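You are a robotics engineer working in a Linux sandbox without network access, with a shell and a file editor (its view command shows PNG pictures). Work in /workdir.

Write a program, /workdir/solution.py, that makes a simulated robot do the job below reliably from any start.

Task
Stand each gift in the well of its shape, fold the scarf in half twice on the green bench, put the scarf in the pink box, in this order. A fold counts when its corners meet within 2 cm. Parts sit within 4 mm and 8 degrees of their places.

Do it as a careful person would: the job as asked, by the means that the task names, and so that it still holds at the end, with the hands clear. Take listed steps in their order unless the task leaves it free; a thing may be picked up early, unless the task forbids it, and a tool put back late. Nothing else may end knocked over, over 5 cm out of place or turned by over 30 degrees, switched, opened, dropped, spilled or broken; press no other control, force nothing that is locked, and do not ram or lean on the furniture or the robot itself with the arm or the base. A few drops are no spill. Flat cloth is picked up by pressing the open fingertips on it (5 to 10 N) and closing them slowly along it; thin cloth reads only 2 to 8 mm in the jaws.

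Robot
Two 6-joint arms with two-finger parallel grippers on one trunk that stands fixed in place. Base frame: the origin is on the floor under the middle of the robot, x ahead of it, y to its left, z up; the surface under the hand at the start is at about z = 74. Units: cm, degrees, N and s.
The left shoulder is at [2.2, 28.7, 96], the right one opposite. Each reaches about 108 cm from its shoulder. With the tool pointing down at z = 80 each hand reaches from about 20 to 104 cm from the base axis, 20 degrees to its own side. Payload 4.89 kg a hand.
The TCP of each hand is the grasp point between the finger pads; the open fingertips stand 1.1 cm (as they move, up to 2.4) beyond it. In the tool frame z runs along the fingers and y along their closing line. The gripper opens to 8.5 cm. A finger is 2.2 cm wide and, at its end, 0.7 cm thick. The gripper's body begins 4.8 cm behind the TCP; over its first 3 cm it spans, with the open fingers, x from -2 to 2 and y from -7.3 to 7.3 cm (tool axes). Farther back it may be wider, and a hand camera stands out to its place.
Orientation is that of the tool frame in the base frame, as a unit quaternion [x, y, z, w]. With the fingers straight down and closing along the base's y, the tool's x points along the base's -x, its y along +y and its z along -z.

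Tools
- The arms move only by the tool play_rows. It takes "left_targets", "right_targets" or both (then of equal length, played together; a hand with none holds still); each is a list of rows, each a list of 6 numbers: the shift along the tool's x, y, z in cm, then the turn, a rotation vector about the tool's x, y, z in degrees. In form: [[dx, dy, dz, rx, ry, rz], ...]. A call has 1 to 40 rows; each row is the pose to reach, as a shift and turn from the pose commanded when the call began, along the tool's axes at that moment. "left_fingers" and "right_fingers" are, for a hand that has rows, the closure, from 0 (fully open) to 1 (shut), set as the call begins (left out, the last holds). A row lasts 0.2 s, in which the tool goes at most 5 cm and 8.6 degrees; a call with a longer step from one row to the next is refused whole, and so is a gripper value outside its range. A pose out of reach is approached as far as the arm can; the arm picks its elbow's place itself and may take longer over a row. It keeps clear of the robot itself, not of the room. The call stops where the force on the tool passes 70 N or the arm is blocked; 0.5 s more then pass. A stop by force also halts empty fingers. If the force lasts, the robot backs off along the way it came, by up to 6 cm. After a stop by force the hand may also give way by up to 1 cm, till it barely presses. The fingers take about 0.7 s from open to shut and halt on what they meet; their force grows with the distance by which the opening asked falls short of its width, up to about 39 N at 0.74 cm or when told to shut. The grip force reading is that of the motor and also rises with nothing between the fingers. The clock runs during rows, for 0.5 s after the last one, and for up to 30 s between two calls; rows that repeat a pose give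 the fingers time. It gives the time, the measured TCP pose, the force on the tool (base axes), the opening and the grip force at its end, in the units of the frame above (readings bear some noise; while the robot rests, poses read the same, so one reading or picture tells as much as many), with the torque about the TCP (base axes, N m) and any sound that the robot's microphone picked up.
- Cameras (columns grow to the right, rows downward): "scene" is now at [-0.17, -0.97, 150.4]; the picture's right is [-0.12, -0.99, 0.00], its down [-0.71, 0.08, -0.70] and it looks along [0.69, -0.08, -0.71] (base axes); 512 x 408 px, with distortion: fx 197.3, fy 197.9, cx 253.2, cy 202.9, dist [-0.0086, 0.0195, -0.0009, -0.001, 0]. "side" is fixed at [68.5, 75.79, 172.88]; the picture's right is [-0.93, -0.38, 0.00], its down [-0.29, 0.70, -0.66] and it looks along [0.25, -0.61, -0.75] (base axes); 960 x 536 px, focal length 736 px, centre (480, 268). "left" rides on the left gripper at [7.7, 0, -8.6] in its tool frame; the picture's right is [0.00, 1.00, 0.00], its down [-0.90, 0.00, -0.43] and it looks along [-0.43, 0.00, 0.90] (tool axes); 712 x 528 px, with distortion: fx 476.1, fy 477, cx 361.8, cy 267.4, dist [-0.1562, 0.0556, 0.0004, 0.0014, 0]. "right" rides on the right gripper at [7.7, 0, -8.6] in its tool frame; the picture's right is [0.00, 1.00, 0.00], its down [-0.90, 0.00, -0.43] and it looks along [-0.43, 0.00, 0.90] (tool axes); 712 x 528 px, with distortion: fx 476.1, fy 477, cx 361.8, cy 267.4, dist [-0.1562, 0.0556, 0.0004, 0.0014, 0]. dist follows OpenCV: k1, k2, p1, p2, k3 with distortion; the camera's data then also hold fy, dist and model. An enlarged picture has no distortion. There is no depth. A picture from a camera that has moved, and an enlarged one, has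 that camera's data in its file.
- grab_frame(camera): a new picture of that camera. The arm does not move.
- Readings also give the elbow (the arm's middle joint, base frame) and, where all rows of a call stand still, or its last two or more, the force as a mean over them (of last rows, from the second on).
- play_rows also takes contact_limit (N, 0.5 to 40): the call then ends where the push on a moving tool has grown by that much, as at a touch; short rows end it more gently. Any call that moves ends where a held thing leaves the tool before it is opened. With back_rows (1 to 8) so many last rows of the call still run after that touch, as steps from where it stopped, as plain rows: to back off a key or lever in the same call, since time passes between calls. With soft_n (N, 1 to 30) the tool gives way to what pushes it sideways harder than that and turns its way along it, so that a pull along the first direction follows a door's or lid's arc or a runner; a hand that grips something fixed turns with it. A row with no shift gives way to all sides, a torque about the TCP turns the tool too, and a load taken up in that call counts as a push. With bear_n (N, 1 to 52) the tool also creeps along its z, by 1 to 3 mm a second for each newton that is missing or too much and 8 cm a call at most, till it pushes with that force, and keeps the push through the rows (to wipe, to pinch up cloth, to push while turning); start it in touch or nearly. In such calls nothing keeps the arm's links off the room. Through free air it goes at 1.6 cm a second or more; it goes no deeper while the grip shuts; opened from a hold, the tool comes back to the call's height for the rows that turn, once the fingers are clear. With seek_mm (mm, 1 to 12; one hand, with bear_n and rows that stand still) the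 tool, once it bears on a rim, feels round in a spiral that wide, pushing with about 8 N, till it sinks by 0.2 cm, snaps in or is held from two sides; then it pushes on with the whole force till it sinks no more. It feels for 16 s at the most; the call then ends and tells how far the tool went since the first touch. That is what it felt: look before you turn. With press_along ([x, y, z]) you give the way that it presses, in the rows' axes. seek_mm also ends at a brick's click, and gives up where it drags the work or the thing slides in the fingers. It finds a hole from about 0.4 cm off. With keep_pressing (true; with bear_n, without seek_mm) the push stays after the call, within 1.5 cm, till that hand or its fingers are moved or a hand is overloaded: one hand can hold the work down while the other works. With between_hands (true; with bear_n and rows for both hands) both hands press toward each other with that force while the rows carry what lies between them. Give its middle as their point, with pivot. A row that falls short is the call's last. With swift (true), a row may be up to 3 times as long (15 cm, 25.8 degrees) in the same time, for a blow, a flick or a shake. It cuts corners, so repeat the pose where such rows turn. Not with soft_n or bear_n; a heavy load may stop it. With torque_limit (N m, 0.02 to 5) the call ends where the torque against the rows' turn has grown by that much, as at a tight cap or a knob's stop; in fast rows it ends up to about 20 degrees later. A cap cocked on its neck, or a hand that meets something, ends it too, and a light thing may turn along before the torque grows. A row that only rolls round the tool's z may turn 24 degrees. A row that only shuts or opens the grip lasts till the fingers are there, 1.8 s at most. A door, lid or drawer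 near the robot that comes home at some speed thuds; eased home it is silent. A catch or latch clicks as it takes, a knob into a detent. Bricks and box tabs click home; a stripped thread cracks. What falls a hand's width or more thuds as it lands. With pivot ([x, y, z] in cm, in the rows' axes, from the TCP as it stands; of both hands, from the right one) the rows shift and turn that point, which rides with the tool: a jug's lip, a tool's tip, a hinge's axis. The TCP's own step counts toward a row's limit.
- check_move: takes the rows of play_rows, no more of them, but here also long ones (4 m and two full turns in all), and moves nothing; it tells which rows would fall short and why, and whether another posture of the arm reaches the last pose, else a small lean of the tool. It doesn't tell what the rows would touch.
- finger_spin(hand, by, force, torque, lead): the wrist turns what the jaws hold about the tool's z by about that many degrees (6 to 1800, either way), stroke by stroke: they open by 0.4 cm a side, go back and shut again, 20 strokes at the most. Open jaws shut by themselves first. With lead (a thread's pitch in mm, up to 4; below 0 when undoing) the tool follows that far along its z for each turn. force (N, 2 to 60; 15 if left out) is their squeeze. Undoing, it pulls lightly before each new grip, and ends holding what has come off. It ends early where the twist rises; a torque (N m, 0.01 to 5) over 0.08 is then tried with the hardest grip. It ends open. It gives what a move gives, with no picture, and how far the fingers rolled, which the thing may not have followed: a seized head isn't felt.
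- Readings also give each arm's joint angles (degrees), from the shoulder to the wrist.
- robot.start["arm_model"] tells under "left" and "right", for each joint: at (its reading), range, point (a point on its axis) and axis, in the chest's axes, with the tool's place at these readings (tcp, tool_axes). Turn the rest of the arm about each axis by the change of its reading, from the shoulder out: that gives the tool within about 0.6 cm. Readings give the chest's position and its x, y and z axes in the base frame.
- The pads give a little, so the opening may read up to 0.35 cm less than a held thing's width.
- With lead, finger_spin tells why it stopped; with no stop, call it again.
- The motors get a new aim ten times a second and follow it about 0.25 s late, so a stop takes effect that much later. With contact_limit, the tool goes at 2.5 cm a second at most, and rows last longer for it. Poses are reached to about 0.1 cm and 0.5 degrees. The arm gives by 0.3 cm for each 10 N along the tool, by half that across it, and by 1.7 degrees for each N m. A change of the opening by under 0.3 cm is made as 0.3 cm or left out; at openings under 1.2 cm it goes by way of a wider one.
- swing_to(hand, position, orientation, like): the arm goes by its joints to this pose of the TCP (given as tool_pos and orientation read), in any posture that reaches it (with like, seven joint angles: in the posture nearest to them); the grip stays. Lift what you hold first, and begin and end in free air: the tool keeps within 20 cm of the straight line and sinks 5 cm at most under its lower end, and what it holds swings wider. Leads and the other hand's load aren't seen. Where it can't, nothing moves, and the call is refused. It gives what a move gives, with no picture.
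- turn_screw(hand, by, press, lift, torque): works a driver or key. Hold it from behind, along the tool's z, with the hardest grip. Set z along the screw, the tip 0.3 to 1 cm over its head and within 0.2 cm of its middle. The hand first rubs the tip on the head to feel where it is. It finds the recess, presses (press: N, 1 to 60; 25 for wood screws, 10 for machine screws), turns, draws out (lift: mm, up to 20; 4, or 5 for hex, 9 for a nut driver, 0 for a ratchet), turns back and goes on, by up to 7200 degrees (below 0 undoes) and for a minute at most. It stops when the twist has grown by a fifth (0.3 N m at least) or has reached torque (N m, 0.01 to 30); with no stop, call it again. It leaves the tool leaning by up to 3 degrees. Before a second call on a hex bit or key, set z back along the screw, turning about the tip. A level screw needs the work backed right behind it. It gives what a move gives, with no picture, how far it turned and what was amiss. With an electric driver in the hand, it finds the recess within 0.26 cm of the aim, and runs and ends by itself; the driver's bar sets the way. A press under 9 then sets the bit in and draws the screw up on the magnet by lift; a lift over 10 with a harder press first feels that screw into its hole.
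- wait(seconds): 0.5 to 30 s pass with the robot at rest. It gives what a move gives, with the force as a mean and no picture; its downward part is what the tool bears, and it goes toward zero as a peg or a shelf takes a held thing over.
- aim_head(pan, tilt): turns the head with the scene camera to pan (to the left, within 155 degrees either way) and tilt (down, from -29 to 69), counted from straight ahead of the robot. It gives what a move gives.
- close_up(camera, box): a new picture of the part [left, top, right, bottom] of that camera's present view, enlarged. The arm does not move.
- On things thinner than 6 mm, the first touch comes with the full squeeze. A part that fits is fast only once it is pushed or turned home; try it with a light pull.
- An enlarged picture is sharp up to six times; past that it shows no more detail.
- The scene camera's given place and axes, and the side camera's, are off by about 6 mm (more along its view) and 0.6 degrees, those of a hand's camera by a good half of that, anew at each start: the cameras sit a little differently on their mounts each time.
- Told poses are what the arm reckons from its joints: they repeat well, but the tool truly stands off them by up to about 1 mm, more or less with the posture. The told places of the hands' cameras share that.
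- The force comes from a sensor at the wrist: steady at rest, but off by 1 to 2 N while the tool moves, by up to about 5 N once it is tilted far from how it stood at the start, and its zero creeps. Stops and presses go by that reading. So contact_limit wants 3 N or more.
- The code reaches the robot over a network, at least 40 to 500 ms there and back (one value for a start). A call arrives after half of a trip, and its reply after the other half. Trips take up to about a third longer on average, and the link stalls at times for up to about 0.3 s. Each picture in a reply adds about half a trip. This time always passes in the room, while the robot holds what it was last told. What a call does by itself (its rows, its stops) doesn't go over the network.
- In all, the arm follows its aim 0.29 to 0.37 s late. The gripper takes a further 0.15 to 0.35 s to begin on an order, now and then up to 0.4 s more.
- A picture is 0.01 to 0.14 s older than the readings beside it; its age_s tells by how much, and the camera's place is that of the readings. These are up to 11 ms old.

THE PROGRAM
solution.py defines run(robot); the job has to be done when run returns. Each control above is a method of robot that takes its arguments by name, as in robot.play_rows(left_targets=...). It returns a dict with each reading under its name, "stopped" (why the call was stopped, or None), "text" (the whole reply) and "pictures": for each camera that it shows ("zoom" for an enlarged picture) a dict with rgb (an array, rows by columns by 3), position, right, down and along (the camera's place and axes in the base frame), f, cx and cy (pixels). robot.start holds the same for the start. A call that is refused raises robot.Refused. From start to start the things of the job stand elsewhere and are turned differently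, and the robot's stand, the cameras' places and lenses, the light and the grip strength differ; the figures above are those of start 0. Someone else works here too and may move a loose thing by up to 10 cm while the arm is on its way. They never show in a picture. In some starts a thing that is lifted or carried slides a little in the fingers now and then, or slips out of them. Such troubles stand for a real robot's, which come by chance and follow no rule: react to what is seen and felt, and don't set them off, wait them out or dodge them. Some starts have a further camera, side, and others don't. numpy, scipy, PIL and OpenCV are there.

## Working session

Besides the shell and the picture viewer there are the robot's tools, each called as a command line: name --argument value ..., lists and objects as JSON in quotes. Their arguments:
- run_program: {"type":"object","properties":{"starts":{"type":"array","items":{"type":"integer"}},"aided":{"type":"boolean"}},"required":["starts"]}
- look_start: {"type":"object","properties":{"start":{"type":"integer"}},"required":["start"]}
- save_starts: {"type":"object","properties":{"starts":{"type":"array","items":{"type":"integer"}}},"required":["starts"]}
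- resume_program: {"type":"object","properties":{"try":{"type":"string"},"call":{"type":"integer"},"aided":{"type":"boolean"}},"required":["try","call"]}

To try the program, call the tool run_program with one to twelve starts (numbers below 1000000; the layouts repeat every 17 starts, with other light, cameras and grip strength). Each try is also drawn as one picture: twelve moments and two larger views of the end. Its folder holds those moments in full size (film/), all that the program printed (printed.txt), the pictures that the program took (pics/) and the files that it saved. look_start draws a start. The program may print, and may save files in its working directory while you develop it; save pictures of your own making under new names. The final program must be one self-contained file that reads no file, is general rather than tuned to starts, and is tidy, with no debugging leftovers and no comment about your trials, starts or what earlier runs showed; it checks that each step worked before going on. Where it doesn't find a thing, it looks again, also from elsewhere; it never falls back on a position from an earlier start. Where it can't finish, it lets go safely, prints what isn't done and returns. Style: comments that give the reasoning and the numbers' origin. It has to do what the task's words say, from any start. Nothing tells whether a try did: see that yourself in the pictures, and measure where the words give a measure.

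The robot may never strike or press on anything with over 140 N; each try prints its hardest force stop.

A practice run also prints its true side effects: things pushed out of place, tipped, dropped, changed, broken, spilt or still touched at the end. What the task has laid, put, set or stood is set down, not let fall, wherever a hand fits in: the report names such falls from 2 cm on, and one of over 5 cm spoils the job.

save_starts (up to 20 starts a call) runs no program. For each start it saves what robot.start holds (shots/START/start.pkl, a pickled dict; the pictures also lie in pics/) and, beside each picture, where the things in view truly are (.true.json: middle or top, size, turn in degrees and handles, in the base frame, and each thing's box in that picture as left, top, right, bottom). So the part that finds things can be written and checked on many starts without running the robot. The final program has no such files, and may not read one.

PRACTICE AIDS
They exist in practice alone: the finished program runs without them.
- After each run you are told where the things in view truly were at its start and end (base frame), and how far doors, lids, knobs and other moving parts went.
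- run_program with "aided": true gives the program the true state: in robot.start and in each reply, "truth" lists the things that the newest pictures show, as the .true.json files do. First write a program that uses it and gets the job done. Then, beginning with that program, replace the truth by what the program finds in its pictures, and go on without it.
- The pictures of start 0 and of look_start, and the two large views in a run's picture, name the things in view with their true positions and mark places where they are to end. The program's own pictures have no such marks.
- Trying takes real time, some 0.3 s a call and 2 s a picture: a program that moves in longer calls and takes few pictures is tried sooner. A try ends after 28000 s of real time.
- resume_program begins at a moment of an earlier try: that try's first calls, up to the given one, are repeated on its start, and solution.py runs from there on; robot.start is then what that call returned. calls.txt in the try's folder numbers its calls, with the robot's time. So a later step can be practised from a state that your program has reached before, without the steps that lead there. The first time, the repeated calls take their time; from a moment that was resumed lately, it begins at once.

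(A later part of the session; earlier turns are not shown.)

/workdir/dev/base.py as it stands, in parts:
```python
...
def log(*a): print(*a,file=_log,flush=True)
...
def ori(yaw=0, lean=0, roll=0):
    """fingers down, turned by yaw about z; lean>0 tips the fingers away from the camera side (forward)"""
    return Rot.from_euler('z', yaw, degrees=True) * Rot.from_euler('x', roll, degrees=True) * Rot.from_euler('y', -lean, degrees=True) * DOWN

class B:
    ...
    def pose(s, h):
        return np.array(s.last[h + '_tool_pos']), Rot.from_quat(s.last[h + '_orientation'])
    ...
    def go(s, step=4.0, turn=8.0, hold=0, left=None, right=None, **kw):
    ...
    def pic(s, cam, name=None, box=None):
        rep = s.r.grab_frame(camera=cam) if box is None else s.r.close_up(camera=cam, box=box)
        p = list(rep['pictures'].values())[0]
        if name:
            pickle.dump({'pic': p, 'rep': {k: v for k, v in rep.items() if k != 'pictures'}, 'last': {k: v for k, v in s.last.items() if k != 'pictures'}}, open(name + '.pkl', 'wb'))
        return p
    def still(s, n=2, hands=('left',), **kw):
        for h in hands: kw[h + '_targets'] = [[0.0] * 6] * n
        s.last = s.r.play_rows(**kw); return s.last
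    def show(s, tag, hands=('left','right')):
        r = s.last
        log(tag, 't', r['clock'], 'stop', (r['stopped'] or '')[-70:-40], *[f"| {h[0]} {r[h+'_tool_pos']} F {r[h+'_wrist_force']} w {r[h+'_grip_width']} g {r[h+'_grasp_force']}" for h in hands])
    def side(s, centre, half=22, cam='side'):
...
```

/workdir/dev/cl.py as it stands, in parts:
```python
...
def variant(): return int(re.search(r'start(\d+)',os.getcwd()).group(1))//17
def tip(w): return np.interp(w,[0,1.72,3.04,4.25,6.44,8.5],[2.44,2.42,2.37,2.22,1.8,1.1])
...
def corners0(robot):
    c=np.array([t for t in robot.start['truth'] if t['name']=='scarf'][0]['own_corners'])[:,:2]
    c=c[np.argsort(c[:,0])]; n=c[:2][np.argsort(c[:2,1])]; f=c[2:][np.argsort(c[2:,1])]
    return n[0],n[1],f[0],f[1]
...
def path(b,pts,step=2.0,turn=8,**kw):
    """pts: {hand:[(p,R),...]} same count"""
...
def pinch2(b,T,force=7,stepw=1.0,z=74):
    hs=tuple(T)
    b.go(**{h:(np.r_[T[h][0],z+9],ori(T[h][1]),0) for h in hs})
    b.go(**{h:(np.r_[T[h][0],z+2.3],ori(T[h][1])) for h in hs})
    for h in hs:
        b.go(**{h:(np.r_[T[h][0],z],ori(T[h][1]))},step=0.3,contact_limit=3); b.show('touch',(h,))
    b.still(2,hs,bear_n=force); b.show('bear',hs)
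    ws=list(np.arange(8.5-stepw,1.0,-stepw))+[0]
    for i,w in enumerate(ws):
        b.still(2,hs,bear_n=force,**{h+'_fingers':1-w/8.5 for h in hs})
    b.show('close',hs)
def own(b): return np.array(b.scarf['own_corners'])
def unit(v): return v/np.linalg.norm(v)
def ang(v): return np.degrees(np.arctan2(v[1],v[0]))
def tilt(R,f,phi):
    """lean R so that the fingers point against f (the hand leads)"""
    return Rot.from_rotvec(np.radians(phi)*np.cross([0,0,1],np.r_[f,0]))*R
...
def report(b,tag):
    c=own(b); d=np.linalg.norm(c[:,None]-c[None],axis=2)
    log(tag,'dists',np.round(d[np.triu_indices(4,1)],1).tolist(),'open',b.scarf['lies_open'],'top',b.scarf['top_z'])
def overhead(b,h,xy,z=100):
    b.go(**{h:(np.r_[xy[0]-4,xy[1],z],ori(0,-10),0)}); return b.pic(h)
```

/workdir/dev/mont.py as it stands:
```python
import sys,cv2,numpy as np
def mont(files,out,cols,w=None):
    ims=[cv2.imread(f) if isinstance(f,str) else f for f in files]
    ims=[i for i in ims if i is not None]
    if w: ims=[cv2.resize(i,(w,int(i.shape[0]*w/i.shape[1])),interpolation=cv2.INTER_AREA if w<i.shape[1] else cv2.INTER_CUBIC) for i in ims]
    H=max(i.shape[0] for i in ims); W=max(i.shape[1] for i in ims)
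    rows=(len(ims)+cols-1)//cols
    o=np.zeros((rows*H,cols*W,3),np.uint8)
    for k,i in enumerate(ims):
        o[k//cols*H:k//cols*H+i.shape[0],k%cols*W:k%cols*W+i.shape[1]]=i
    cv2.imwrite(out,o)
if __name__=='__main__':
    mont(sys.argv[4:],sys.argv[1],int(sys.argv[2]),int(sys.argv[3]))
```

```bash
cd /workdir; for d in runs/007_*; do echo $d; cut -c1-200 $d/log.txt | grep -v "moved.*stop  |"; done;  python3 dev/mont.py v/a.png 4 480 $(ls runs/007_*/pics/*.png | grep -v 000_)
```

```text
runs/007_start19
touch t 6.9 stop ommanded pose now lies on the  | l [79.88, 21.29, 75.17] F [-0.3, -0.2, 1.0] w 8.53 g 0.4
touch t 8.7 stop ommanded pose now lies on the  | r [84.1, -8.79, 75.18] F [-0.6, -0.2, 1.1] w 8.53 g 0.5
bear t 9.8 stop  | l [79.9, 21.28, 75.15] F [-2.1, 0.2, 9.5] w 8.55 g 0.7 | r [84.11, -8.79, 75.16] F [-1.4, -0.4, 7.0] w 8.55 g 1.0
close t 27.4 stop  | l [79.99, 21.24, 76.49] F [0.8, -0.5, 7.2] w 0.2 g 12.3 | r [84.16, -8.73, 76.47] F [-2.5, -0.6, 8.1] w 0.17 g 35.8
   scarf {'centre': [72.8, 8.0, 74.4], 'top_z': 76.6, 'own_corners': [[80.5, 26.1, 74.0], [79.9, -9.9, 74.0], [80.4, -10.1, 74.4], [80.9, 25.8, 74.0]], 'lies_open': 0.42}
fold1 dists [36.0, 36.2, 0.5, 0.7, 35.7, 35.9] open 0.42 top 76.6
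touch t 50.1 stop ommanded pose now lies on the  | l [71.42, 8.17, 75.21] F [-0.2, -0.2, 1.5] w 8.53 g 0.7
bear t 51.3 stop  | l [71.43, 8.16, 75.18] F [-1.9, -0.1, 6.5] w 8.55 g 1.6
close t 64.5 stop  | l [71.51, 8.17, 76.54] F [0.8, 0.6, 7.5] w 0.2 g 36.0
   scarf {'centre': [72.8, 8.0, 74.7], 'top_z': 78.1, 'own_corners': [[79.5, 22.5, 74.0], [79.0, -6.7, 74.0], [79.4, -6.7, 74.4], [80.2, 22.0, 74.0]], 'lies_open': 0.31}
   scarf {'centre': [86.0, 7.1, 88.1], 'top_z': 96.5, 'own_corners': [[86.5, 0.1, 79.3], [84.6, 3.2, 77.5], [82.0, 2.0, 78.8], [88.1, -0.6, 80.1]], 'lies_open': 0.07}
   scarf {'centre': [73.1, 6.9, 75.5], 'top_z': 78.8, 'own_corners': [[81.3, -0.4, 75.2], [80.1, 3.5, 74.0], [79.4, 0.9, 74.0], [81.4, -0.8, 75.5]], 'lies_open': 0.18}
   scarf {'centre': [72.9, 6.9, 75.0], 'top_z': 78.5, 'own_corners': [[81.0, -0.9, 75.5], [80.1, 3.3, 74.0], [79.4, 0.9, 74.0], [80.8, -1.2, 75.4]], 'lies_open': 0.18}
fold2 dists [4.5, 2.8, 0.4, 2.5, 4.8, 2.9] open 0.18 top 78.5
runs/007_start2
touch t 7.0 stop ommanded pose now lies on the  | l [79.92, 21.28, 75.21] F [-0.2, -0.3, 1.5] w 8.51 g 0.1
touch t 9.0 stop ommanded pose now lies on the  | r [84.08, -8.71, 75.2] F [-0.1, 0.4, 1.0] w 8.51 g 0.4
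bear t 10.3 stop  | l [79.92, 21.27, 75.2] F [-1.0, 0.0, 5.8] w 8.51 g 0.1 | r [84.09, -8.71, 75.17] F [-1.7, -0.2, 9.1] w 8.55 g 0.8
close t 29.4 stop  | l [79.97, 21.24, 76.52] F [0.0, -0.5, 6.2] w 0.15 g 24.6 | r [84.07, -8.71, 76.51] F [-2.0, -0.8, 6.3] w 0.18 g 2.9
   scarf {'centre': [73.4, 7.9, 74.3], 'top_z': 75.7, 'own_corners': [[82.0, 25.8, 74.0], [81.5, -10.2, 74.0], [81.4, -9.9, 74.1], [80.9, 25.8, 74.1]], 'lies_open': 0.45}
fold1 dists [36.0, 35.7, 1.1, 0.3, 36.0, 35.7] open 0.45 top 75.7
touch t 54.4 stop ommanded pose now lies on the  | l [72.47, 7.86, 75.24] F [0.2, 0.4, 1.2] w 8.51 g 0.0
bear t 55.7 stop  | l [72.47, 7.84, 75.2] F [-2.6, 1.2, 10.1] w 8.55 g 0.1
close t 71.4 stop  | l [72.51, 7.85, 76.55] F [-1.2, 0.3, 6.8] w 0.18 g 24.9
   scarf {'centre': [73.4, 7.8, 74.6], 'top_z': 78.6, 'own_corners': [[81.9, 21.9, 74.0], [80.5, -7.0, 74.0], [80.8, -5.9, 74.0], [80.9, 21.6, 74.1]], 'lies_open': 0.34}
   scarf {'centre': [85.4, 7.2, 87.9], 'top_z': 96.7, 'own_corners': [[87.0, -0.6, 79.0], [84.3, 1.8, 77.5], [83.3, 0.0, 80.6], [88.3, 0.3, 79.2]], 'lies_open': 0.07}
   scarf {'centre': [72.9, 7.5, 75.4], 'top_z': 77.8, 'own_corners': [[81.6, -0.6, 74.3], [81.3, 2.5, 74.0], [76.3, 0.0, 75.3], [81.7, -0.2, 74.8]], 'lies_open': 0.19}
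   scarf {'centre': [72.9, 7.5, 75.3], 'top_z': 77.5, 'own_corners': [[81.5, -0.6, 74.3], [81.3, 2.4, 74.0], [76.3, 0.0, 75.3], [81.6, -0.4, 74.7]], 'lies_open': 0.2}
fold2 dists [3.0, 5.3, 0.5, 5.7, 2.9, 5.3] open 0.2 top 77.5
```

View /workdir/v/a.png

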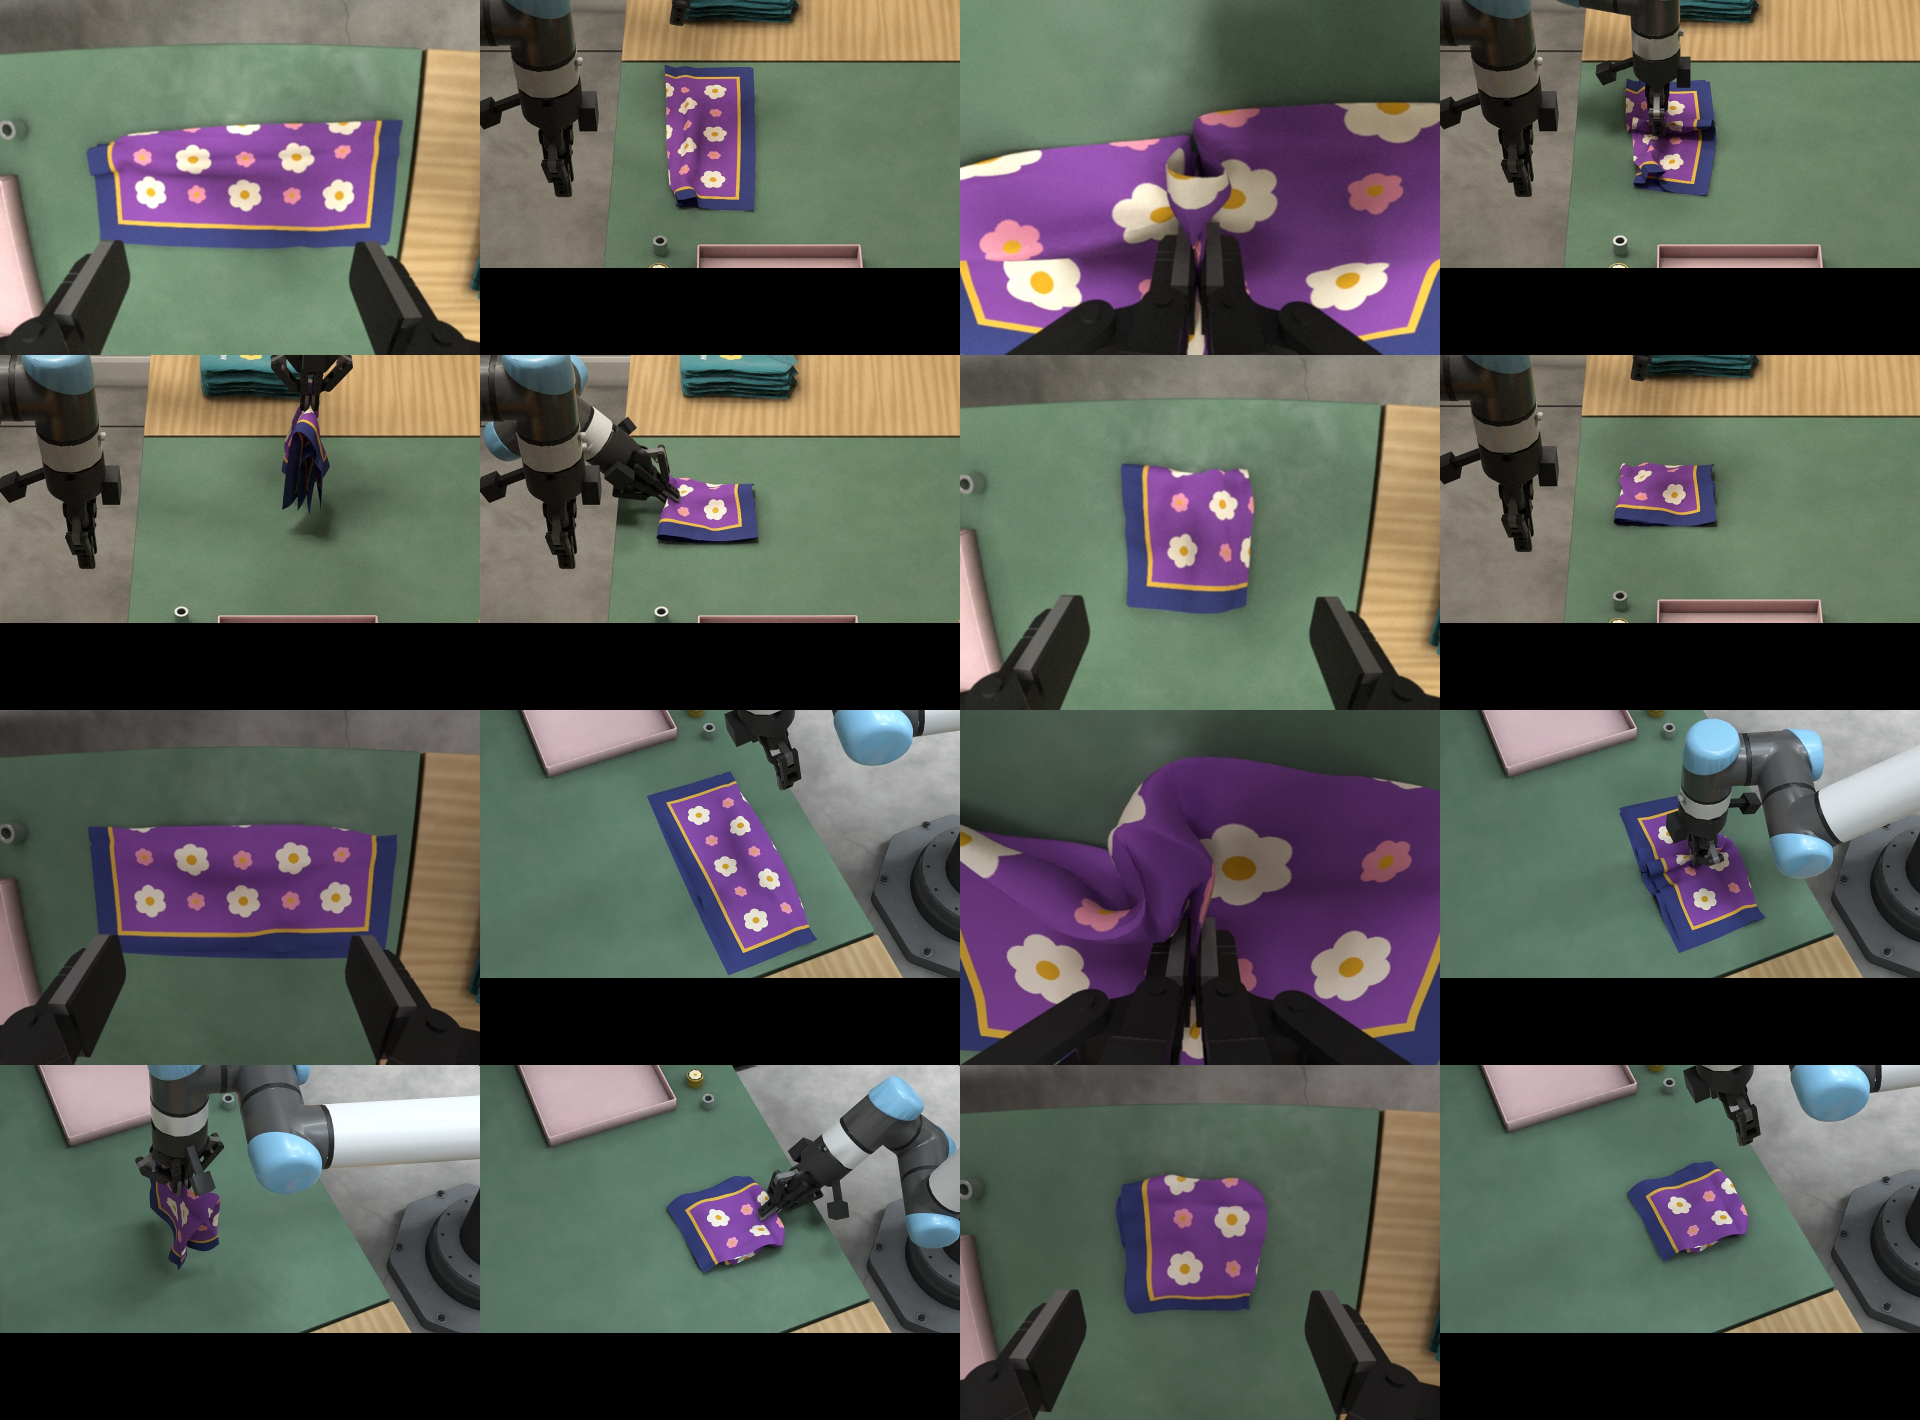

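```bash
cd /workdir; sed -n 18,28p runs/007_start2/calls.txt; python3 - <<'E'
s=open('dev/cl.py').read()
s=s.replace("ws=list(np.arange(8.5-stepw,1.0,-stepw))+[0]\n    for i,w in enumerate(ws):\n        b.still(2,hs","ws=[7.5,6.4,5.2,3.8,2.2,0]\n    for i,w in enumerate(ws):\n        b.still(2,hs")
s+='''
def lay2(b,G,f,prof,z=74,pics=None,rel=0.75):
    def at(d,h_,ph): return {h:(np.r_[G[h][0]+f*d,z+h_],tilt(G[h][1],f,ph)) for h in G}
    def thru(*l,**kw): path(b,{h:[at(*q)[h] for q in l] for h in G},**kw); b.show('moved',tuple(G))
    path(b,{h:[(np.r_[b.pose(h)[0][:2],z+22],b.pose(h)[1])] for h in G},step=2.5)
    thru(prof[0],step=2.5)
    if pics is not None: b.side(pics,30)
    thru(*prof[1:],step=2)
    if pics is not None: b.side(pics)
    d,zend,phi=prof[-1]
    b.go(**{h:v+(rel,) for h,v in at(*prof[-1]).items()},hold=3)
    thru((d+4,zend+3,phi),(d+6,zend+12,0),step=3)
def nextvar():
    f='/workdir/dev/counter'; k=int(open(f).read()); open(f,'w').write(str(k+1)); return k
'''
open('dev/cl.py','w').write(s)
E
echo 0 > dev/counter
cat > dev/e5.py <<'E'
def run(robot):
    b = B(robot); k=nextvar(); log('variant',k)
    b.side([75,5,76]); report(b,'fold1')
    c=own(b); far=c.mean(0)[:2]; 
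    order=np.argsort(c[:,1]); e=unit(c[order[2:]].mean(0)[:2]-c[order[:2]].mean(0)[:2]); n=np.array([e[1],-e[0]])
    mid=far-n*[4.5,7.5][k%2]
    pinch2(b,{'left':(mid,ang(n))}); b.pic('left'); b.side([75,5,76])
    lay2(b,{'left':(np.array([66,15.]),ori(-90))},np.array([-1.,0]),[(-28,21,40),(-26,18,40),(-17,14,45),(-4,3.5,45),(0,3.5,45)],pics=[80,12,80])
    overhead(b,'left',[73,15]); b.side([75,12,76]); report(b,'fold2')
E
cat dev/base.py dev/cl.py dev/e5.py > solution.py
```

```text
18 43.6 s play_rows
19 46.9 s play_rows
20 48.2 s play_rows
21 48.5 s grab_frame
22 49.0 s close_up
23 51.1 s play_rows
24 52.4 s play_rows
25 54.4 s play_rows
26 55.7 s play_rows
27 57.4 s play_rows
28 59.5 s play_rows
```

resume_program --try "runs/007_start2" --call 20 --aided true

```text
start 2: the program ran to its end; ended at 93 s after 24 calls; force stops 0; side effects: none; picture: runs/008_start2/film.png
truly, at the start (base frame, cm): ring box middle [65.0, -48.8, 75.5], turned -170.0 degrees; scent bottle middle [80.0, -67.4, 76.2], turned -59.0 degrees; pill box middle [66.0, -25.0, 75.2], turned -168.0 degrees; lipstick case middle [61.2, -33.4, 77.2], turned 146.0 degrees; scarf ring middle [66.1, -18.8, 75.2], turned -141.0 degrees; brooch box middle [64.8, -70.1, 75.4], turned -99.0 degrees; locket box middle [67.5, -59.5, 75.3], turned 179.0 degrees; scarf middle [82.0, 6.3, 74.1], its own corners [[61.7, 21.1, 74.0], [66.6, -13.7, 74.0], [102.3, -8.7, 74.0], [97.3, 26.4, 74.0]], 100% lying open; green bench top [92.7, -32.5, 74.0], turned -90.0 degrees; pink box top [84.0, -32.5, 74.4], turned -90.0 degrees; pink box middle [84.0, -38.5, 75.5], turned -90.0 degrees
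truly, at the end (base frame, cm): ring box middle [65.0, -48.8, 75.5], turned -170.0 degrees; scent bottle middle [80.0, -67.4, 76.2], turned -59.0 degrees; pill box middle [66.0, -25.0, 75.2], turned -168.0 degrees; lipstick case middle [61.2, -33.4, 77.2], turned 146.0 degrees; scarf ring middle [66.1, -18.8, 75.2], turned -141.0 degrees; brooch box middle [64.8, -70.1, 75.4], turned -99.0 degrees; locket box middle [67.5, -59.5, 75.3], turned 179.0 degrees; scarf middle [73.6, 17.2, 74.9], its own corners [[80.3, 7.5, 74.4], [81.3, 10.8, 74.3], [80.1, 10.1, 74.2], [80.5, 8.5, 74.4]], 20% lying open; green bench top [92.7, -32.5, 74.0], turned -90.0 degrees; pink box top [84.0, -32.5, 74.4], turned -90.0 degrees; folded teal t-shirt middle [78.6, 48.0, 79.2], turned -91.0 degrees; folded teal t-shirt middle [79.3, 47.4, 77.1], turned -89.0 degrees; pink box middle [84.0, -38.5, 75.5], turned -90.0 degrees; folded teal t-shirt middle [79.2, 47.7, 75.0], turned -89.0 degrees
```

resume_program --try "runs/007_start2" --call 20 --aided true

```text
start 2: the program ran to its end; ended at 89 s after 24 calls; force stops 0; side effects: none; picture: runs/009_start2/film.png
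truly, at the start (base frame, cm): ring box middle [65.0, -48.8, 75.5], turned -170.0 degrees; scent bottle middle [80.0, -67.4, 76.2], turned -59.0 degrees; pill box middle [66.0, -25.0, 75.2], turned -168.0 degrees; lipstick case middle [61.2, -33.4, 77.2], turned 146.0 degrees; scarf ring middle [66.1, -18.8, 75.2], turned -141.0 degrees; brooch box middle [64.8, -70.1, 75.4], turned -99.0 degrees; locket box middle [67.5, -59.5, 75.3], turned 179.0 degrees; scarf middle [82.0, 6.3, 74.1], its own corners [[61.7, 21.1, 74.0], [66.6, -13.7, 74.0], [102.3, -8.7, 74.0], [97.3, 26.4, 74.0]], 100% lying open; green bench top [92.7, -32.5, 74.0], turned -90.0 degrees; pink box top [84.0, -32.5, 74.4], turned -90.0 degrees; pink box middle [84.0, -38.5, 75.5], turned -90.0 degrees
truly, at the end (base frame, cm): ring box middle [65.0, -48.8, 75.5], turned -170.0 degrees; scent bottle middle [80.0, -67.4, 76.2], turned -59.0 degrees; pill box middle [66.0, -25.0, 75.2], turned -168.0 degrees; lipstick case middle [61.2, -33.4, 77.2], turned 146.0 degrees; scarf ring middle [66.1, -18.8, 75.2], turned -141.0 degrees; brooch box middle [64.8, -70.1, 75.4], turned -99.0 degrees; locket box middle [67.5, -59.5, 75.3], turned 179.0 degrees; scarf middle [73.3, 15.3, 75.0], its own corners [[81.6, 6.8, 74.0], [82.9, 9.9, 74.2], [78.7, 9.9, 74.7], [81.5, 8.2, 74.1]], 20% lying open; green bench top [92.7, -32.5, 74.0], turned -90.0 degrees; pink box top [84.0, -32.5, 74.4], turned -90.0 degrees; folded teal t-shirt middle [78.6, 48.0, 79.2], turned -91.0 degrees; folded teal t-shirt middle [79.3, 47.4, 77.1], turned -89.0 degrees; pink box middle [84.0, -38.5, 75.5], turned -90.0 degrees; folded teal t-shirt middle [79.2, 47.7, 75.0], turned -89.0 degrees
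```

```bash
cd /workdir; ls runs; for d in $(ls -d runs/* | tail -2); do echo $d; cut -c1-200 $d/log.txt | grep -v "moved.*stop  |"; done;  python3 dev/mont.py v/a.png 6 330 $(for d in $(ls -d runs/* | tail -2); do ls $d/pics/*.png | tail -6; done)
```

```text
002_start0
003_start0
004_start0
004_start17
005_start34
005_start51
005_start68
005_start85
006_start19
006_start2
007_start19
007_start2
008_start2
009_start2
runs/008_start2
variant 0
   scarf {'centre': [73.4, 7.9, 74.3], 'top_z': 75.7, 'own_corners': [[82.0, 25.8, 74.0], [81.5, -10.2, 74.0], [81.4, -9.9, 74.1], [80.9, 25.8, 74.1]], 'lies_open': 0.45}
fold1 dists [36.0, 35.7, 1.1, 0.3, 36.0, 35.7] open 0.45 top 75.7
touch t 54.5 stop ommanded pose now lies on the  | l [76.99, 7.9, 75.23] F [-0.5, 0.0, 1.8] w 8.51 g 0.1
bear t 55.8 stop  | l [76.99, 7.89, 75.21] F [-2.4, 0.5, 7.9] w 8.55 g 0.0
close t 72.1 stop  | l [77.07, 7.95, 76.56] F [-0.3, -0.7, 6.5] w 0.33 g 4.2
   scarf {'centre': [74.3, 7.9, 74.6], 'top_z': 79.7, 'own_corners': [[83.8, 21.0, 74.0], [82.4, -5.6, 74.0], [83.0, -4.8, 74.0], [82.8, 20.8, 74.1]], 'lies_open': 0.35}
   scarf {'centre': [95.6, 17.1, 87.1], 'top_z': 95.4, 'own_corners': [[94.9, 8.6, 79.9], [95.1, 11.3, 79.1], [94.6, 10.6, 79.9], [95.3, 10.1, 80.0]], 'lies_open': 0.1}
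   scarf {'centre': [73.6, 17.2, 75.2], 'top_z': 77.7, 'own_corners': [[80.4, 7.6, 74.5], [81.3, 10.8, 74.4], [80.1, 10.2, 74.3], [80.5, 8.8, 74.5]], 'lies_open': 0.2}
   scarf {'centre': [73.6, 17.2, 74.9], 'top_z': 77.3, 'own_corners': [[80.3, 7.5, 74.4], [81.3, 10.8, 74.3], [80.1, 10.1, 74.2], [80.5, 8.5, 74.4]], 'lies_open': 0.2}
fold2 dists [3.4, 2.6, 1.0, 1.4, 2.4, 1.7] open 0.2 top 77.3
runs/009_start2
variant 1
   scarf {'centre': [73.4, 7.9, 74.3], 'top_z': 75.7, 'own_corners': [[82.0, 25.8, 74.0], [81.5, -10.2, 74.0], [81.4, -9.9, 74.1], [80.9, 25.8, 74.1]], 'lies_open': 0.45}
fold1 dists [36.0, 35.7, 1.1, 0.3, 36.0, 35.7] open 0.45 top 75.7
touch t 54.6 stop ommanded pose now lies on the  | l [73.97, 7.87, 75.25] F [-0.5, 0.4, 1.1] w 8.51 g 0.0
bear t 55.9 stop  | l [73.98, 7.83, 75.2] F [-2.1, 0.5, 7.4] w 8.55 g 0.2
close t 68.0 stop  | l [74.04, 7.8, 76.55] F [0.3, 0.0, 6.4] w 0.18 g 24.7
   scarf {'centre': [73.7, 8.0, 74.5], 'top_z': 77.9, 'own_corners': [[82.5, 21.4, 74.1], [81.3, -6.4, 74.0], [81.9, -5.5, 74.0], [81.7, 21.1, 74.1]], 'lies_open': 0.35}
   scarf {'centre': [95.9, 15.8, 87.7], 'top_z': 95.7, 'own_corners': [[97.8, 7.7, 79.2], [95.1, 11.5, 77.7], [93.2, 9.9, 79.3], [99.9, 8.9, 79.8]], 'lies_open': 0.1}
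   scarf {'centre': [73.4, 15.5, 75.3], 'top_z': 79.6, 'own_corners': [[81.9, 7.6, 74.0], [82.9, 9.9, 75.4], [78.7, 10.2, 75.5], [81.8, 8.8, 75.0]], 'lies_open': 0.19}
   scarf {'centre': [73.3, 15.3, 75.0], 'top_z': 79.5, 'own_corners': [[81.6, 6.8, 74.0], [82.9, 9.9, 74.2], [78.7, 9.9, 74.7], [81.5, 8.2, 74.1]], 'lies_open': 0.2}
fold2 dists [3.4, 4.3, 1.4, 4.2, 2.2, 3.3] open 0.2 top 79.5
```

View /workdir/v/a.png

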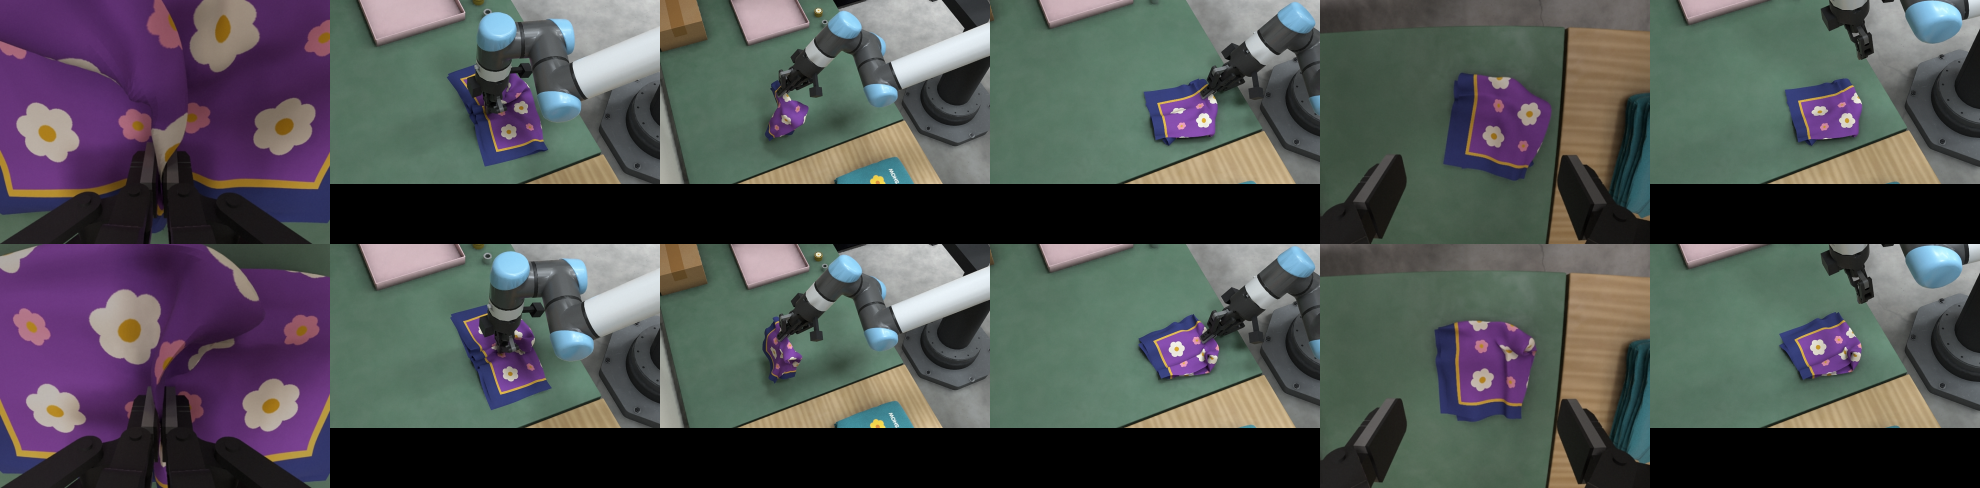

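```bash
cd /workdir; python3 -c "import mujoco; print(mujoco.__version__)"; ls runs/006_start19/pics runs/005_start34/pics | grep png | tr '\n' ' '; python3 - <<'E'
import cv2,glob,sys
sys.path.insert(0,'dev')
from mont import mont
f=sorted(x for x in glob.glob('runs/006_start19/pics/*.png') if '000_' not in x)
g=sorted(x for x in glob.glob('runs/005_start34/pics/*.png') if '000_' not in x)
h=sorted(x for x in glob.glob('runs/006_start2/pics/*.png') if '000_' not in x)
def crop(p,x0,y0,x1,y1):
    i=cv2.imread(p); i=i[y0:y1,x0:x1]; i=cv2.resize(i,(600,600),interpolation=cv2.INTER_CUBIC); return (255*(i/255.)**0.6).astype('uint8')
mont([crop(f[1],230,230,480,480),crop(f[4],230,130,480,380),crop(f[3],400,100,700,400),crop(g[0],200,200,528,528),crop(h[1],230,230,480,480),crop(h[4],230,130,480,380)],'v/a.png',3)
E
```

```text
3.10.0
000_left.png 000_right.png 000_scene.png 000_side.png 014_left.png 019_left.png 020_right.png 021_zoom.png 024_right.png 026_right.png 027_zoom.png 000_left.png 000_right.png 000_scene.png 000_side.png 018_zoom.png 019_left.png 021_zoom.png 023_zoom.png 024_left.png 027_zoom.png 030_zoom.png 033_zoom.png 034_left.png 
```

View /workdir/v/a.png

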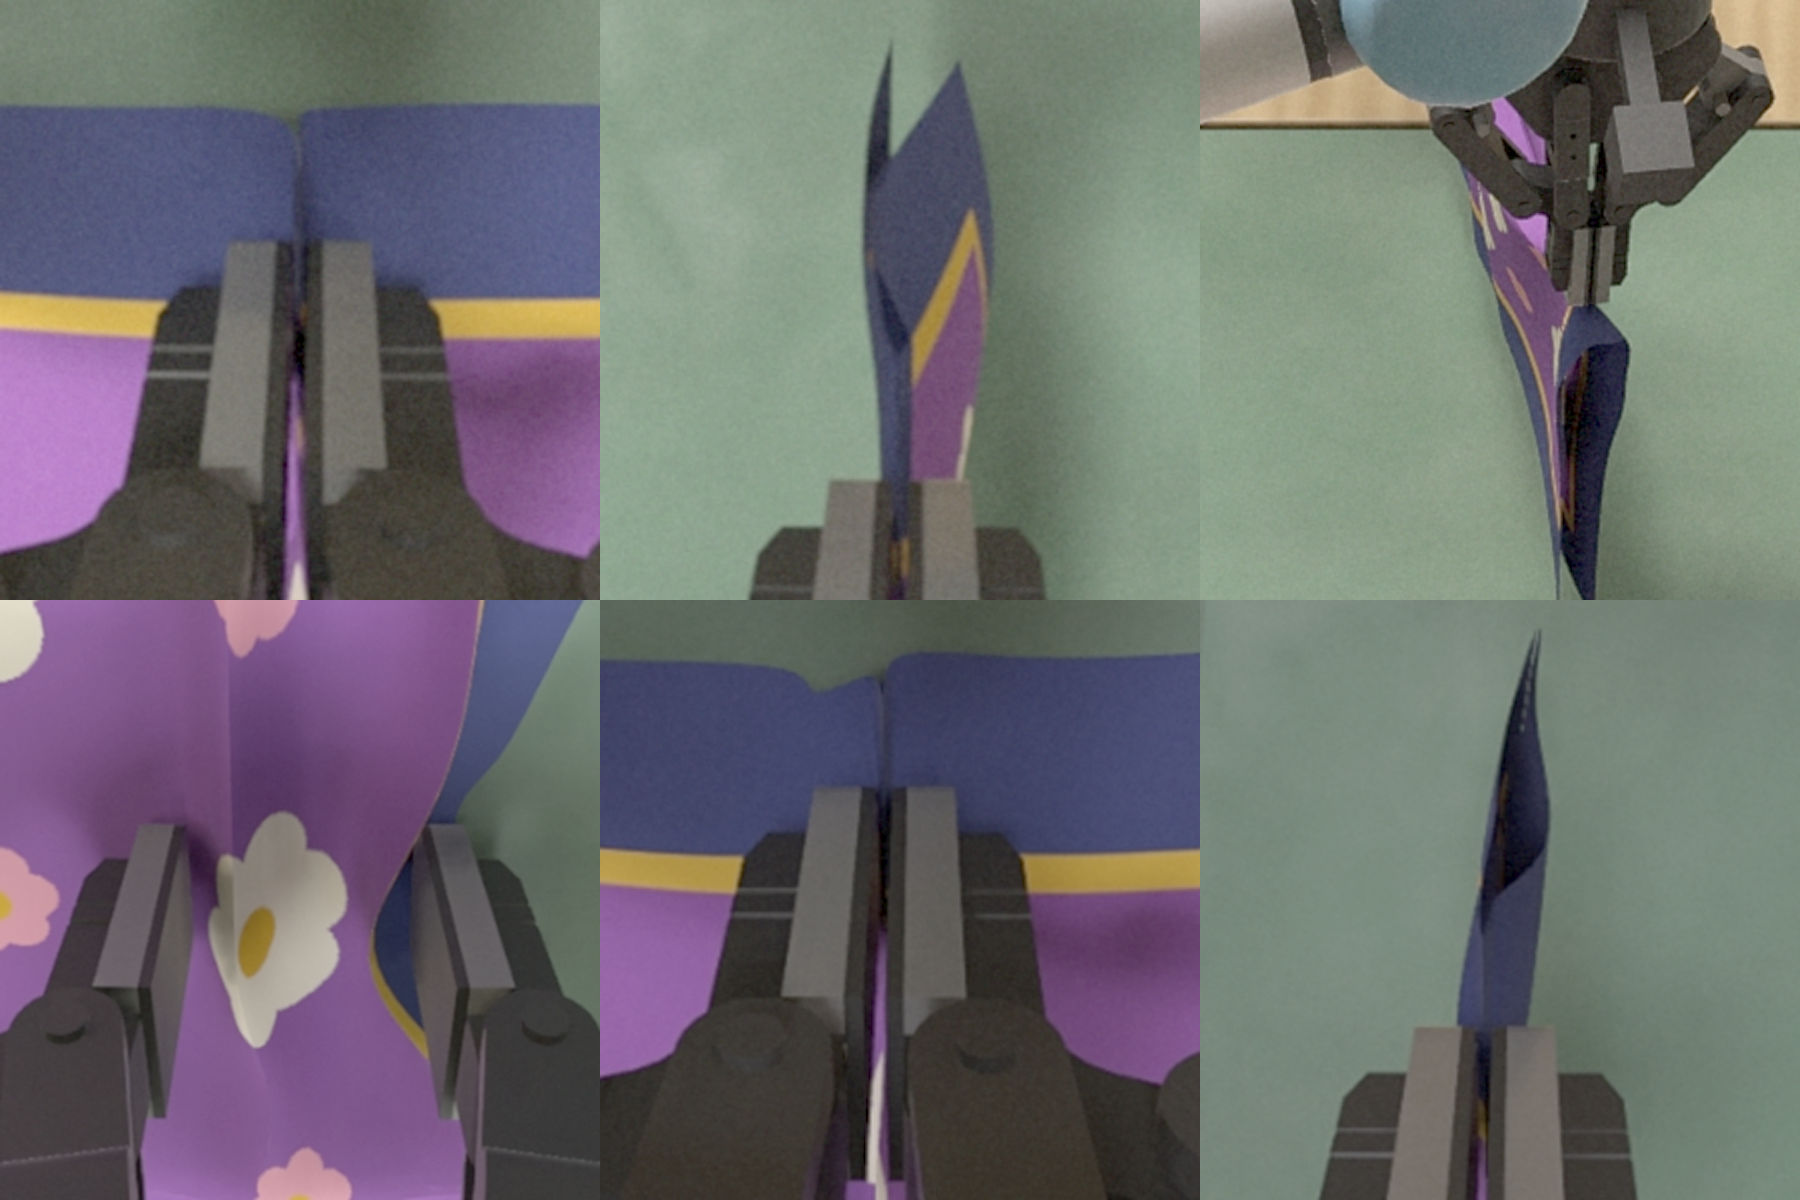

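```bash
cd /workdir; cat > dev/e6.py <<'E'
def run(robot):
    b = B(robot); k=variant()
    NR,NL,FR,FL=corners0(robot); MR=(NR+FR)/2; ML=(NL+FL)/2; u=unit(ML-MR); f=np.array([u[1],-u[0]]); a=ang(f)
    # pinch the right edge's middle with the left hand, watch from the right with the right hand
    w0,force,ws=[(8.5,7,[7.8,7,6,4.5,2.5,0]),(4.4,7,[3.9,3.3,2.6,1.9,1.2,0]),(8.5,3,[7.8,7,6,4.5,2.5,0]),(5.4,7,[4.8,4.1,3.3,2.4,1.3,0])][k]
    P=MR+u*2.5
    R=ori(a+90,45); cam=np.r_[P-u*24,85.5]
    b.go(right=(cam-R.apply([7.7,0,-8.6]),R),left=(np.r_[P+u*8,95],ori(a-90),1-w0/8.5)); b.show('set')
    h='left'
    b.go(left=(np.r_[P,74+tip(w0)+1],ori(a-90)))
    b.go(left=(np.r_[P,74],ori(a-90)),step=0.3,contact_limit=3); b.show('touch')
    b.still(2,(h,),bear_n=force)
    p=b.pic('right'); d=np.r_[MR,75.5]-p['position']; z=d@p['along']; U=p['cx']+p['f']*(d@p['right'])/z; V=p['cy']+p['f']*(d@p['down'])/z
    for w in ws:
        b.still(2,(h,),bear_n=force,left_fingers=1-w/8.5); b.show('close',(h,))
        b.pic('right',box=[int(U-130),int(V-70),int(U+130),int(V+50)])
    b.go(left=(np.r_[P,79],ori(a-90)),step=1); b.show('lift',(h,))
    b.pic('right',box=[int(U-130),int(V-110),int(U+130),int(V+50)])
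E
cat dev/base.py dev/cl.py dev/e6.py > solution.py
```

```text
(no output)
```

run_program --starts '[2,19,36,53]' --aided true

```text
start 2: the program ran to its end; ended at 35 s after 19 calls; force stops 0; side effects: scarf is still touched; picture: runs/010_start2/film.png
truly, at the start (base frame, cm): ring box middle [65.0, -48.8, 75.5], turned -170.0 degrees; scent bottle middle [80.0, -67.4, 76.2], turned -59.0 degrees; pill box middle [66.0, -25.0, 75.2], turned -168.0 degrees; lipstick case middle [61.2, -33.4, 77.2], turned 146.0 degrees; scarf ring middle [66.1, -18.8, 75.2], turned -141.0 degrees; brooch box middle [64.8, -70.1, 75.4], turned -99.0 degrees; locket box middle [67.5, -59.5, 75.3], turned 179.0 degrees; scarf middle [82.0, 6.3, 74.1], its own corners [[61.7, 21.1, 74.0], [66.6, -13.7, 74.0], [102.3, -8.7, 74.0], [97.3, 26.4, 74.0]], 100% lying open; green bench top [92.7, -32.5, 74.0], turned -90.0 degrees; pink box top [84.0, -32.5, 74.4], turned -90.0 degrees; pink box middle [84.0, -38.5, 75.5], turned -90.0 degrees
truly, at the end (base frame, cm): ring box middle [65.0, -48.8, 75.5], turned -170.0 degrees; scent bottle middle [80.0, -67.4, 76.2], turned -59.0 degrees; pill box middle [66.0, -25.0, 75.2], turned -168.0 degrees; lipstick case middle [61.2, -33.4, 77.2], turned 146.0 degrees; scarf ring middle [66.1, -18.8, 75.2], turned -141.0 degrees; brooch box middle [64.8, -70.1, 75.4], turned -99.0 degrees; locket box middle [67.5, -59.5, 75.3], turned 179.0 degrees; scarf middle [82.3, 5.3, 74.3], its own corners [[62.2, 19.4, 74.0], [72.5, -15.1, 74.0], [98.1, -11.6, 74.0], [97.7, 24.4, 74.0]], 90% lying open; green bench top [92.7, -32.5, 74.0], turned -90.0 degrees; pink box top [84.0, -32.5, 74.4], turned -90.0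 degrees; pink box middle [84.0, -38.5, 75.5], turned -90.0 degrees; sealed silk carton middle [117.5, -41.0, 79.5], turned -92.0 degrees

start 19: the program ran to its end; ended at 26 s after 19 calls; force stops 0; side effects: none; picture: runs/010_start19/film.png
truly, at the start (base frame, cm): ring box middle [65.0, -48.8, 75.5], turned -170.0 degrees; scent bottle middle [80.0, -67.4, 76.2], turned -59.0 degrees; pill box middle [66.0, -25.0, 75.2], turned -168.0 degrees; lipstick case middle [61.2, -33.4, 77.2], turned 146.0 degrees; scarf ring middle [66.1, -18.8, 75.2], turned -141.0 degrees; brooch box middle [64.8, -70.1, 75.4], turned -99.0 degrees; locket box middle [67.5, -59.5, 75.3], turned 179.0 degrees; scarf middle [82.0, 6.3, 74.1], its own corners [[61.7, 21.1, 74.0], [66.6, -13.7, 74.0], [102.3, -8.7, 74.0], [97.3, 26.4, 74.0]], 100% lying open; green bench top [92.7, -32.5, 74.0], turned -90.0 degrees; pink box top [84.0, -32.5, 74.4], turned -90.0 degrees; pink box middle [84.0, -38.5, 75.5], turned -90.0 degrees
truly, at the end (base frame, cm): ring box middle [65.0, -48.8, 75.5], turned -170.0 degrees; scent bottle middle [80.0, -67.4, 76.2], turned -59.0 degrees; pill box middle [66.0, -25.0, 75.2], turned -168.0 degrees; lipstick case middle [61.2, -33.4, 77.2], turned 146.0 degrees; scarf ring middle [66.1, -18.8, 75.2], turned -141.0 degrees; brooch box middle [64.8, -70.1, 75.4], turned -99.0 degrees; locket box middle [67.5, -59.5, 75.3], turned 179.0 degrees; scarf middle [82.1, 5.5, 74.2], its own corners [[61.9, 20.4, 74.0], [69.6, -14.8, 74.0], [99.9, -10.8, 74.0], [97.6, 25.1, 74.0]], 96% lying open; green bench top [92.7, -32.5, 74.0], turned -90.0 degrees; pink box top [84.0, -32.5, 74.4], turned -90.0 degrees; pink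 box middle [84.0, -38.5, 75.5], turned -90.0 degrees; sealed silk carton middle [117.5, -41.0, 79.5], turned -92.0 degrees

start 36: the program ran to its end; ended at 30 s after 19 calls; force stops 0; side effects: scarf is still touched; picture: runs/010_start36/film.png
truly, at the start (base frame, cm): ring box middle [65.0, -48.8, 75.5], turned -170.0 degrees; scent bottle middle [80.0, -67.4, 76.2], turned -59.0 degrees; pill box middle [66.0, -25.0, 75.2], turned -168.0 degrees; lipstick case middle [61.2, -33.4, 77.2], turned 146.0 degrees; scarf ring middle [66.1, -18.8, 75.2], turned -141.0 degrees; brooch box middle [64.8, -70.1, 75.4], turned -99.0 degrees; locket box middle [67.5, -59.5, 75.3], turned 179.0 degrees; scarf middle [82.0, 6.3, 74.1], its own corners [[61.7, 21.1, 74.0], [66.6, -13.7, 74.0], [102.3, -8.7, 74.0], [97.3, 26.4, 74.0]], 100% lying open; green bench top [92.7, -32.5, 74.0], turned -90.0 degrees; pink box top [84.0, -32.5, 74.4], turned -90.0 degrees; pink box middle [84.0, -38.5, 75.5], turned -90.0 degrees
truly, at the end (base frame, cm): ring box middle [65.0, -48.8, 75.5], turned -170.0 degrees; scent bottle middle [80.0, -67.4, 76.2], turned -59.0 degrees; pill box middle [66.0, -25.0, 75.2], turned -168.0 degrees; lipstick case middle [61.2, -33.4, 77.2], turned 146.0 degrees; scarf ring middle [66.1, -18.8, 75.2], turned -141.0 degrees; brooch box middle [64.8, -70.1, 75.4], turned -99.0 degrees; locket box middle [67.5, -59.5, 75.3], turned 179.0 degrees; scarf middle [82.2, 5.3, 74.3], its own corners [[62.2, 19.4, 74.0], [72.6, -15.1, 74.0], [97.6, -11.7, 74.0], [97.7, 24.3, 74.0]], 88% lying open; green bench top [92.7, -32.5, 74.0], turned -90.0 degrees; pink box top [84.0, -32.5, 74.4], turned -90.0 degrees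; pink box middle [84.0, -38.5, 75.5], turned -90.0 degrees; sealed silk carton middle [117.5, -41.0, 79.5], turned -92.0 degrees

start 53: the program ran to its end; ended at 24 s after 19 calls; force stops 0; side effects: none; picture: runs/010_start53/film.png
truly, at the start (base frame, cm): ring box middle [65.0, -48.8, 75.5], turned -170.0 degrees; scent bottle middle [80.0, -67.4, 76.2], turned -59.0 degrees; pill box middle [66.0, -25.0, 75.2], turned -168.0 degrees; lipstick case middle [61.2, -33.4, 77.2], turned 146.0 degrees; scarf ring middle [66.1, -18.8, 75.2], turned -141.0 degrees; brooch box middle [64.8, -70.1, 75.4], turned -99.0 degrees; locket box middle [67.5, -59.5, 75.3], turned 179.0 degrees; scarf middle [82.0, 6.3, 74.1], its own corners [[61.7, 21.1, 74.0], [66.6, -13.7, 74.0], [102.3, -8.7, 74.0], [97.3, 26.4, 74.0]], 100% lying open; green bench top [92.7, -32.5, 74.0], turned -90.0 degrees; pink box top [84.0, -32.5, 74.4], turned -90.0 degrees; pink box middle [84.0, -38.5, 75.5], turned -90.0 degrees
truly, at the end (base frame, cm): ring box middle [65.0, -48.8, 75.5], turned -170.0 degrees; scent bottle middle [80.0, -67.4, 76.2], turned -59.0 degrees; pill box middle [66.0, -25.0, 75.2], turned -168.0 degrees; lipstick case middle [61.2, -33.4, 77.2], turned 146.0 degrees; scarf ring middle [66.1, -18.8, 75.2], turned -141.0 degrees; brooch box middle [64.8, -70.1, 75.4], turned -99.0 degrees; locket box middle [67.5, -59.5, 75.3], turned 179.0 degrees; scarf middle [82.3, 5.4, 74.2], its own corners [[62.1, 20.0, 74.0], [70.1, -15.0, 74.0], [99.7, -11.1, 74.0], [97.8, 24.8, 74.0]], 94% lying open; green bench top [92.7, -32.5, 74.0], turned -90.0 degrees; pink box top [84.0, -32.5, 74.4], turned -90.0 degrees; pink box middle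 [84.0, -38.5, 75.5], turned -90.0 degrees; sealed silk carton middle [117.5, -41.0, 79.5], turned -92.0 degrees
```

```bash
cd /workdir; for d in runs/010_start{2,19,36,53}; do echo $d; cut -c1-130 $d/log.txt | tail -2; done; python3 - <<'E'
import cv2,glob,sys,numpy as np
sys.path.insert(0,'dev')
from mont import mont
cols=[]
for s in (2,19,36,53):
    f=sorted(glob.glob(f'runs/010_start{s}/pics/*zoom.png'))
    ims=[(255*(cv2.imread(p)/255.)**0.65).astype('uint8') for p in f]
    cols.append([cv2.resize(i[i.shape[0]//5:i.shape[0]*4//5+20],(500,235)) for i in ims])
mont([cols[c][r] for r in range(7) for c in range(4)],'v/a.png',4)
E
```

```text
runs/010_start2
close t 30.8 stop  | l [83.76, -8.45, 76.51] F [-1.5, 0.5, 6.8] w 0.41 g 2.5
lift t 34.0 stop  | l [83.79, -8.34, 76.83] F [-0.2, 0.0, -0.1] w 0.15 g 24.8
runs/010_start19
close t 24.2 stop  | l [83.85, -8.17, 76.49] F [-0.6, 0.1, 6.0] w 0.12 g 1.0
lift t 25.4 stop e held thing left the tool; th | l [83.79, -8.28, 76.95] F [0.4, 0.2, -0.5] w 0.09 g 0.1
runs/010_start36
close t 26.8 stop  | l [83.85, -8.39, 76.56] F [-0.7, 0.1, 2.9] w 0.17 g 40.0
lift t 28.9 stop  | l [83.85, -8.4, 77.13] F [0.0, -0.3, -0.6] w 0.17 g 40.2
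runs/010_start53
close t 22.3 stop  | l [83.87, -8.29, 76.39] F [-0.4, 0.7, 6.6] w 0.0 g 33.7
lift t 23.5 stop e held thing left the tool; th | l [83.81, -8.38, 76.79] F [-0.5, 0.8, -0.4] w 0.0 g 34.3
```

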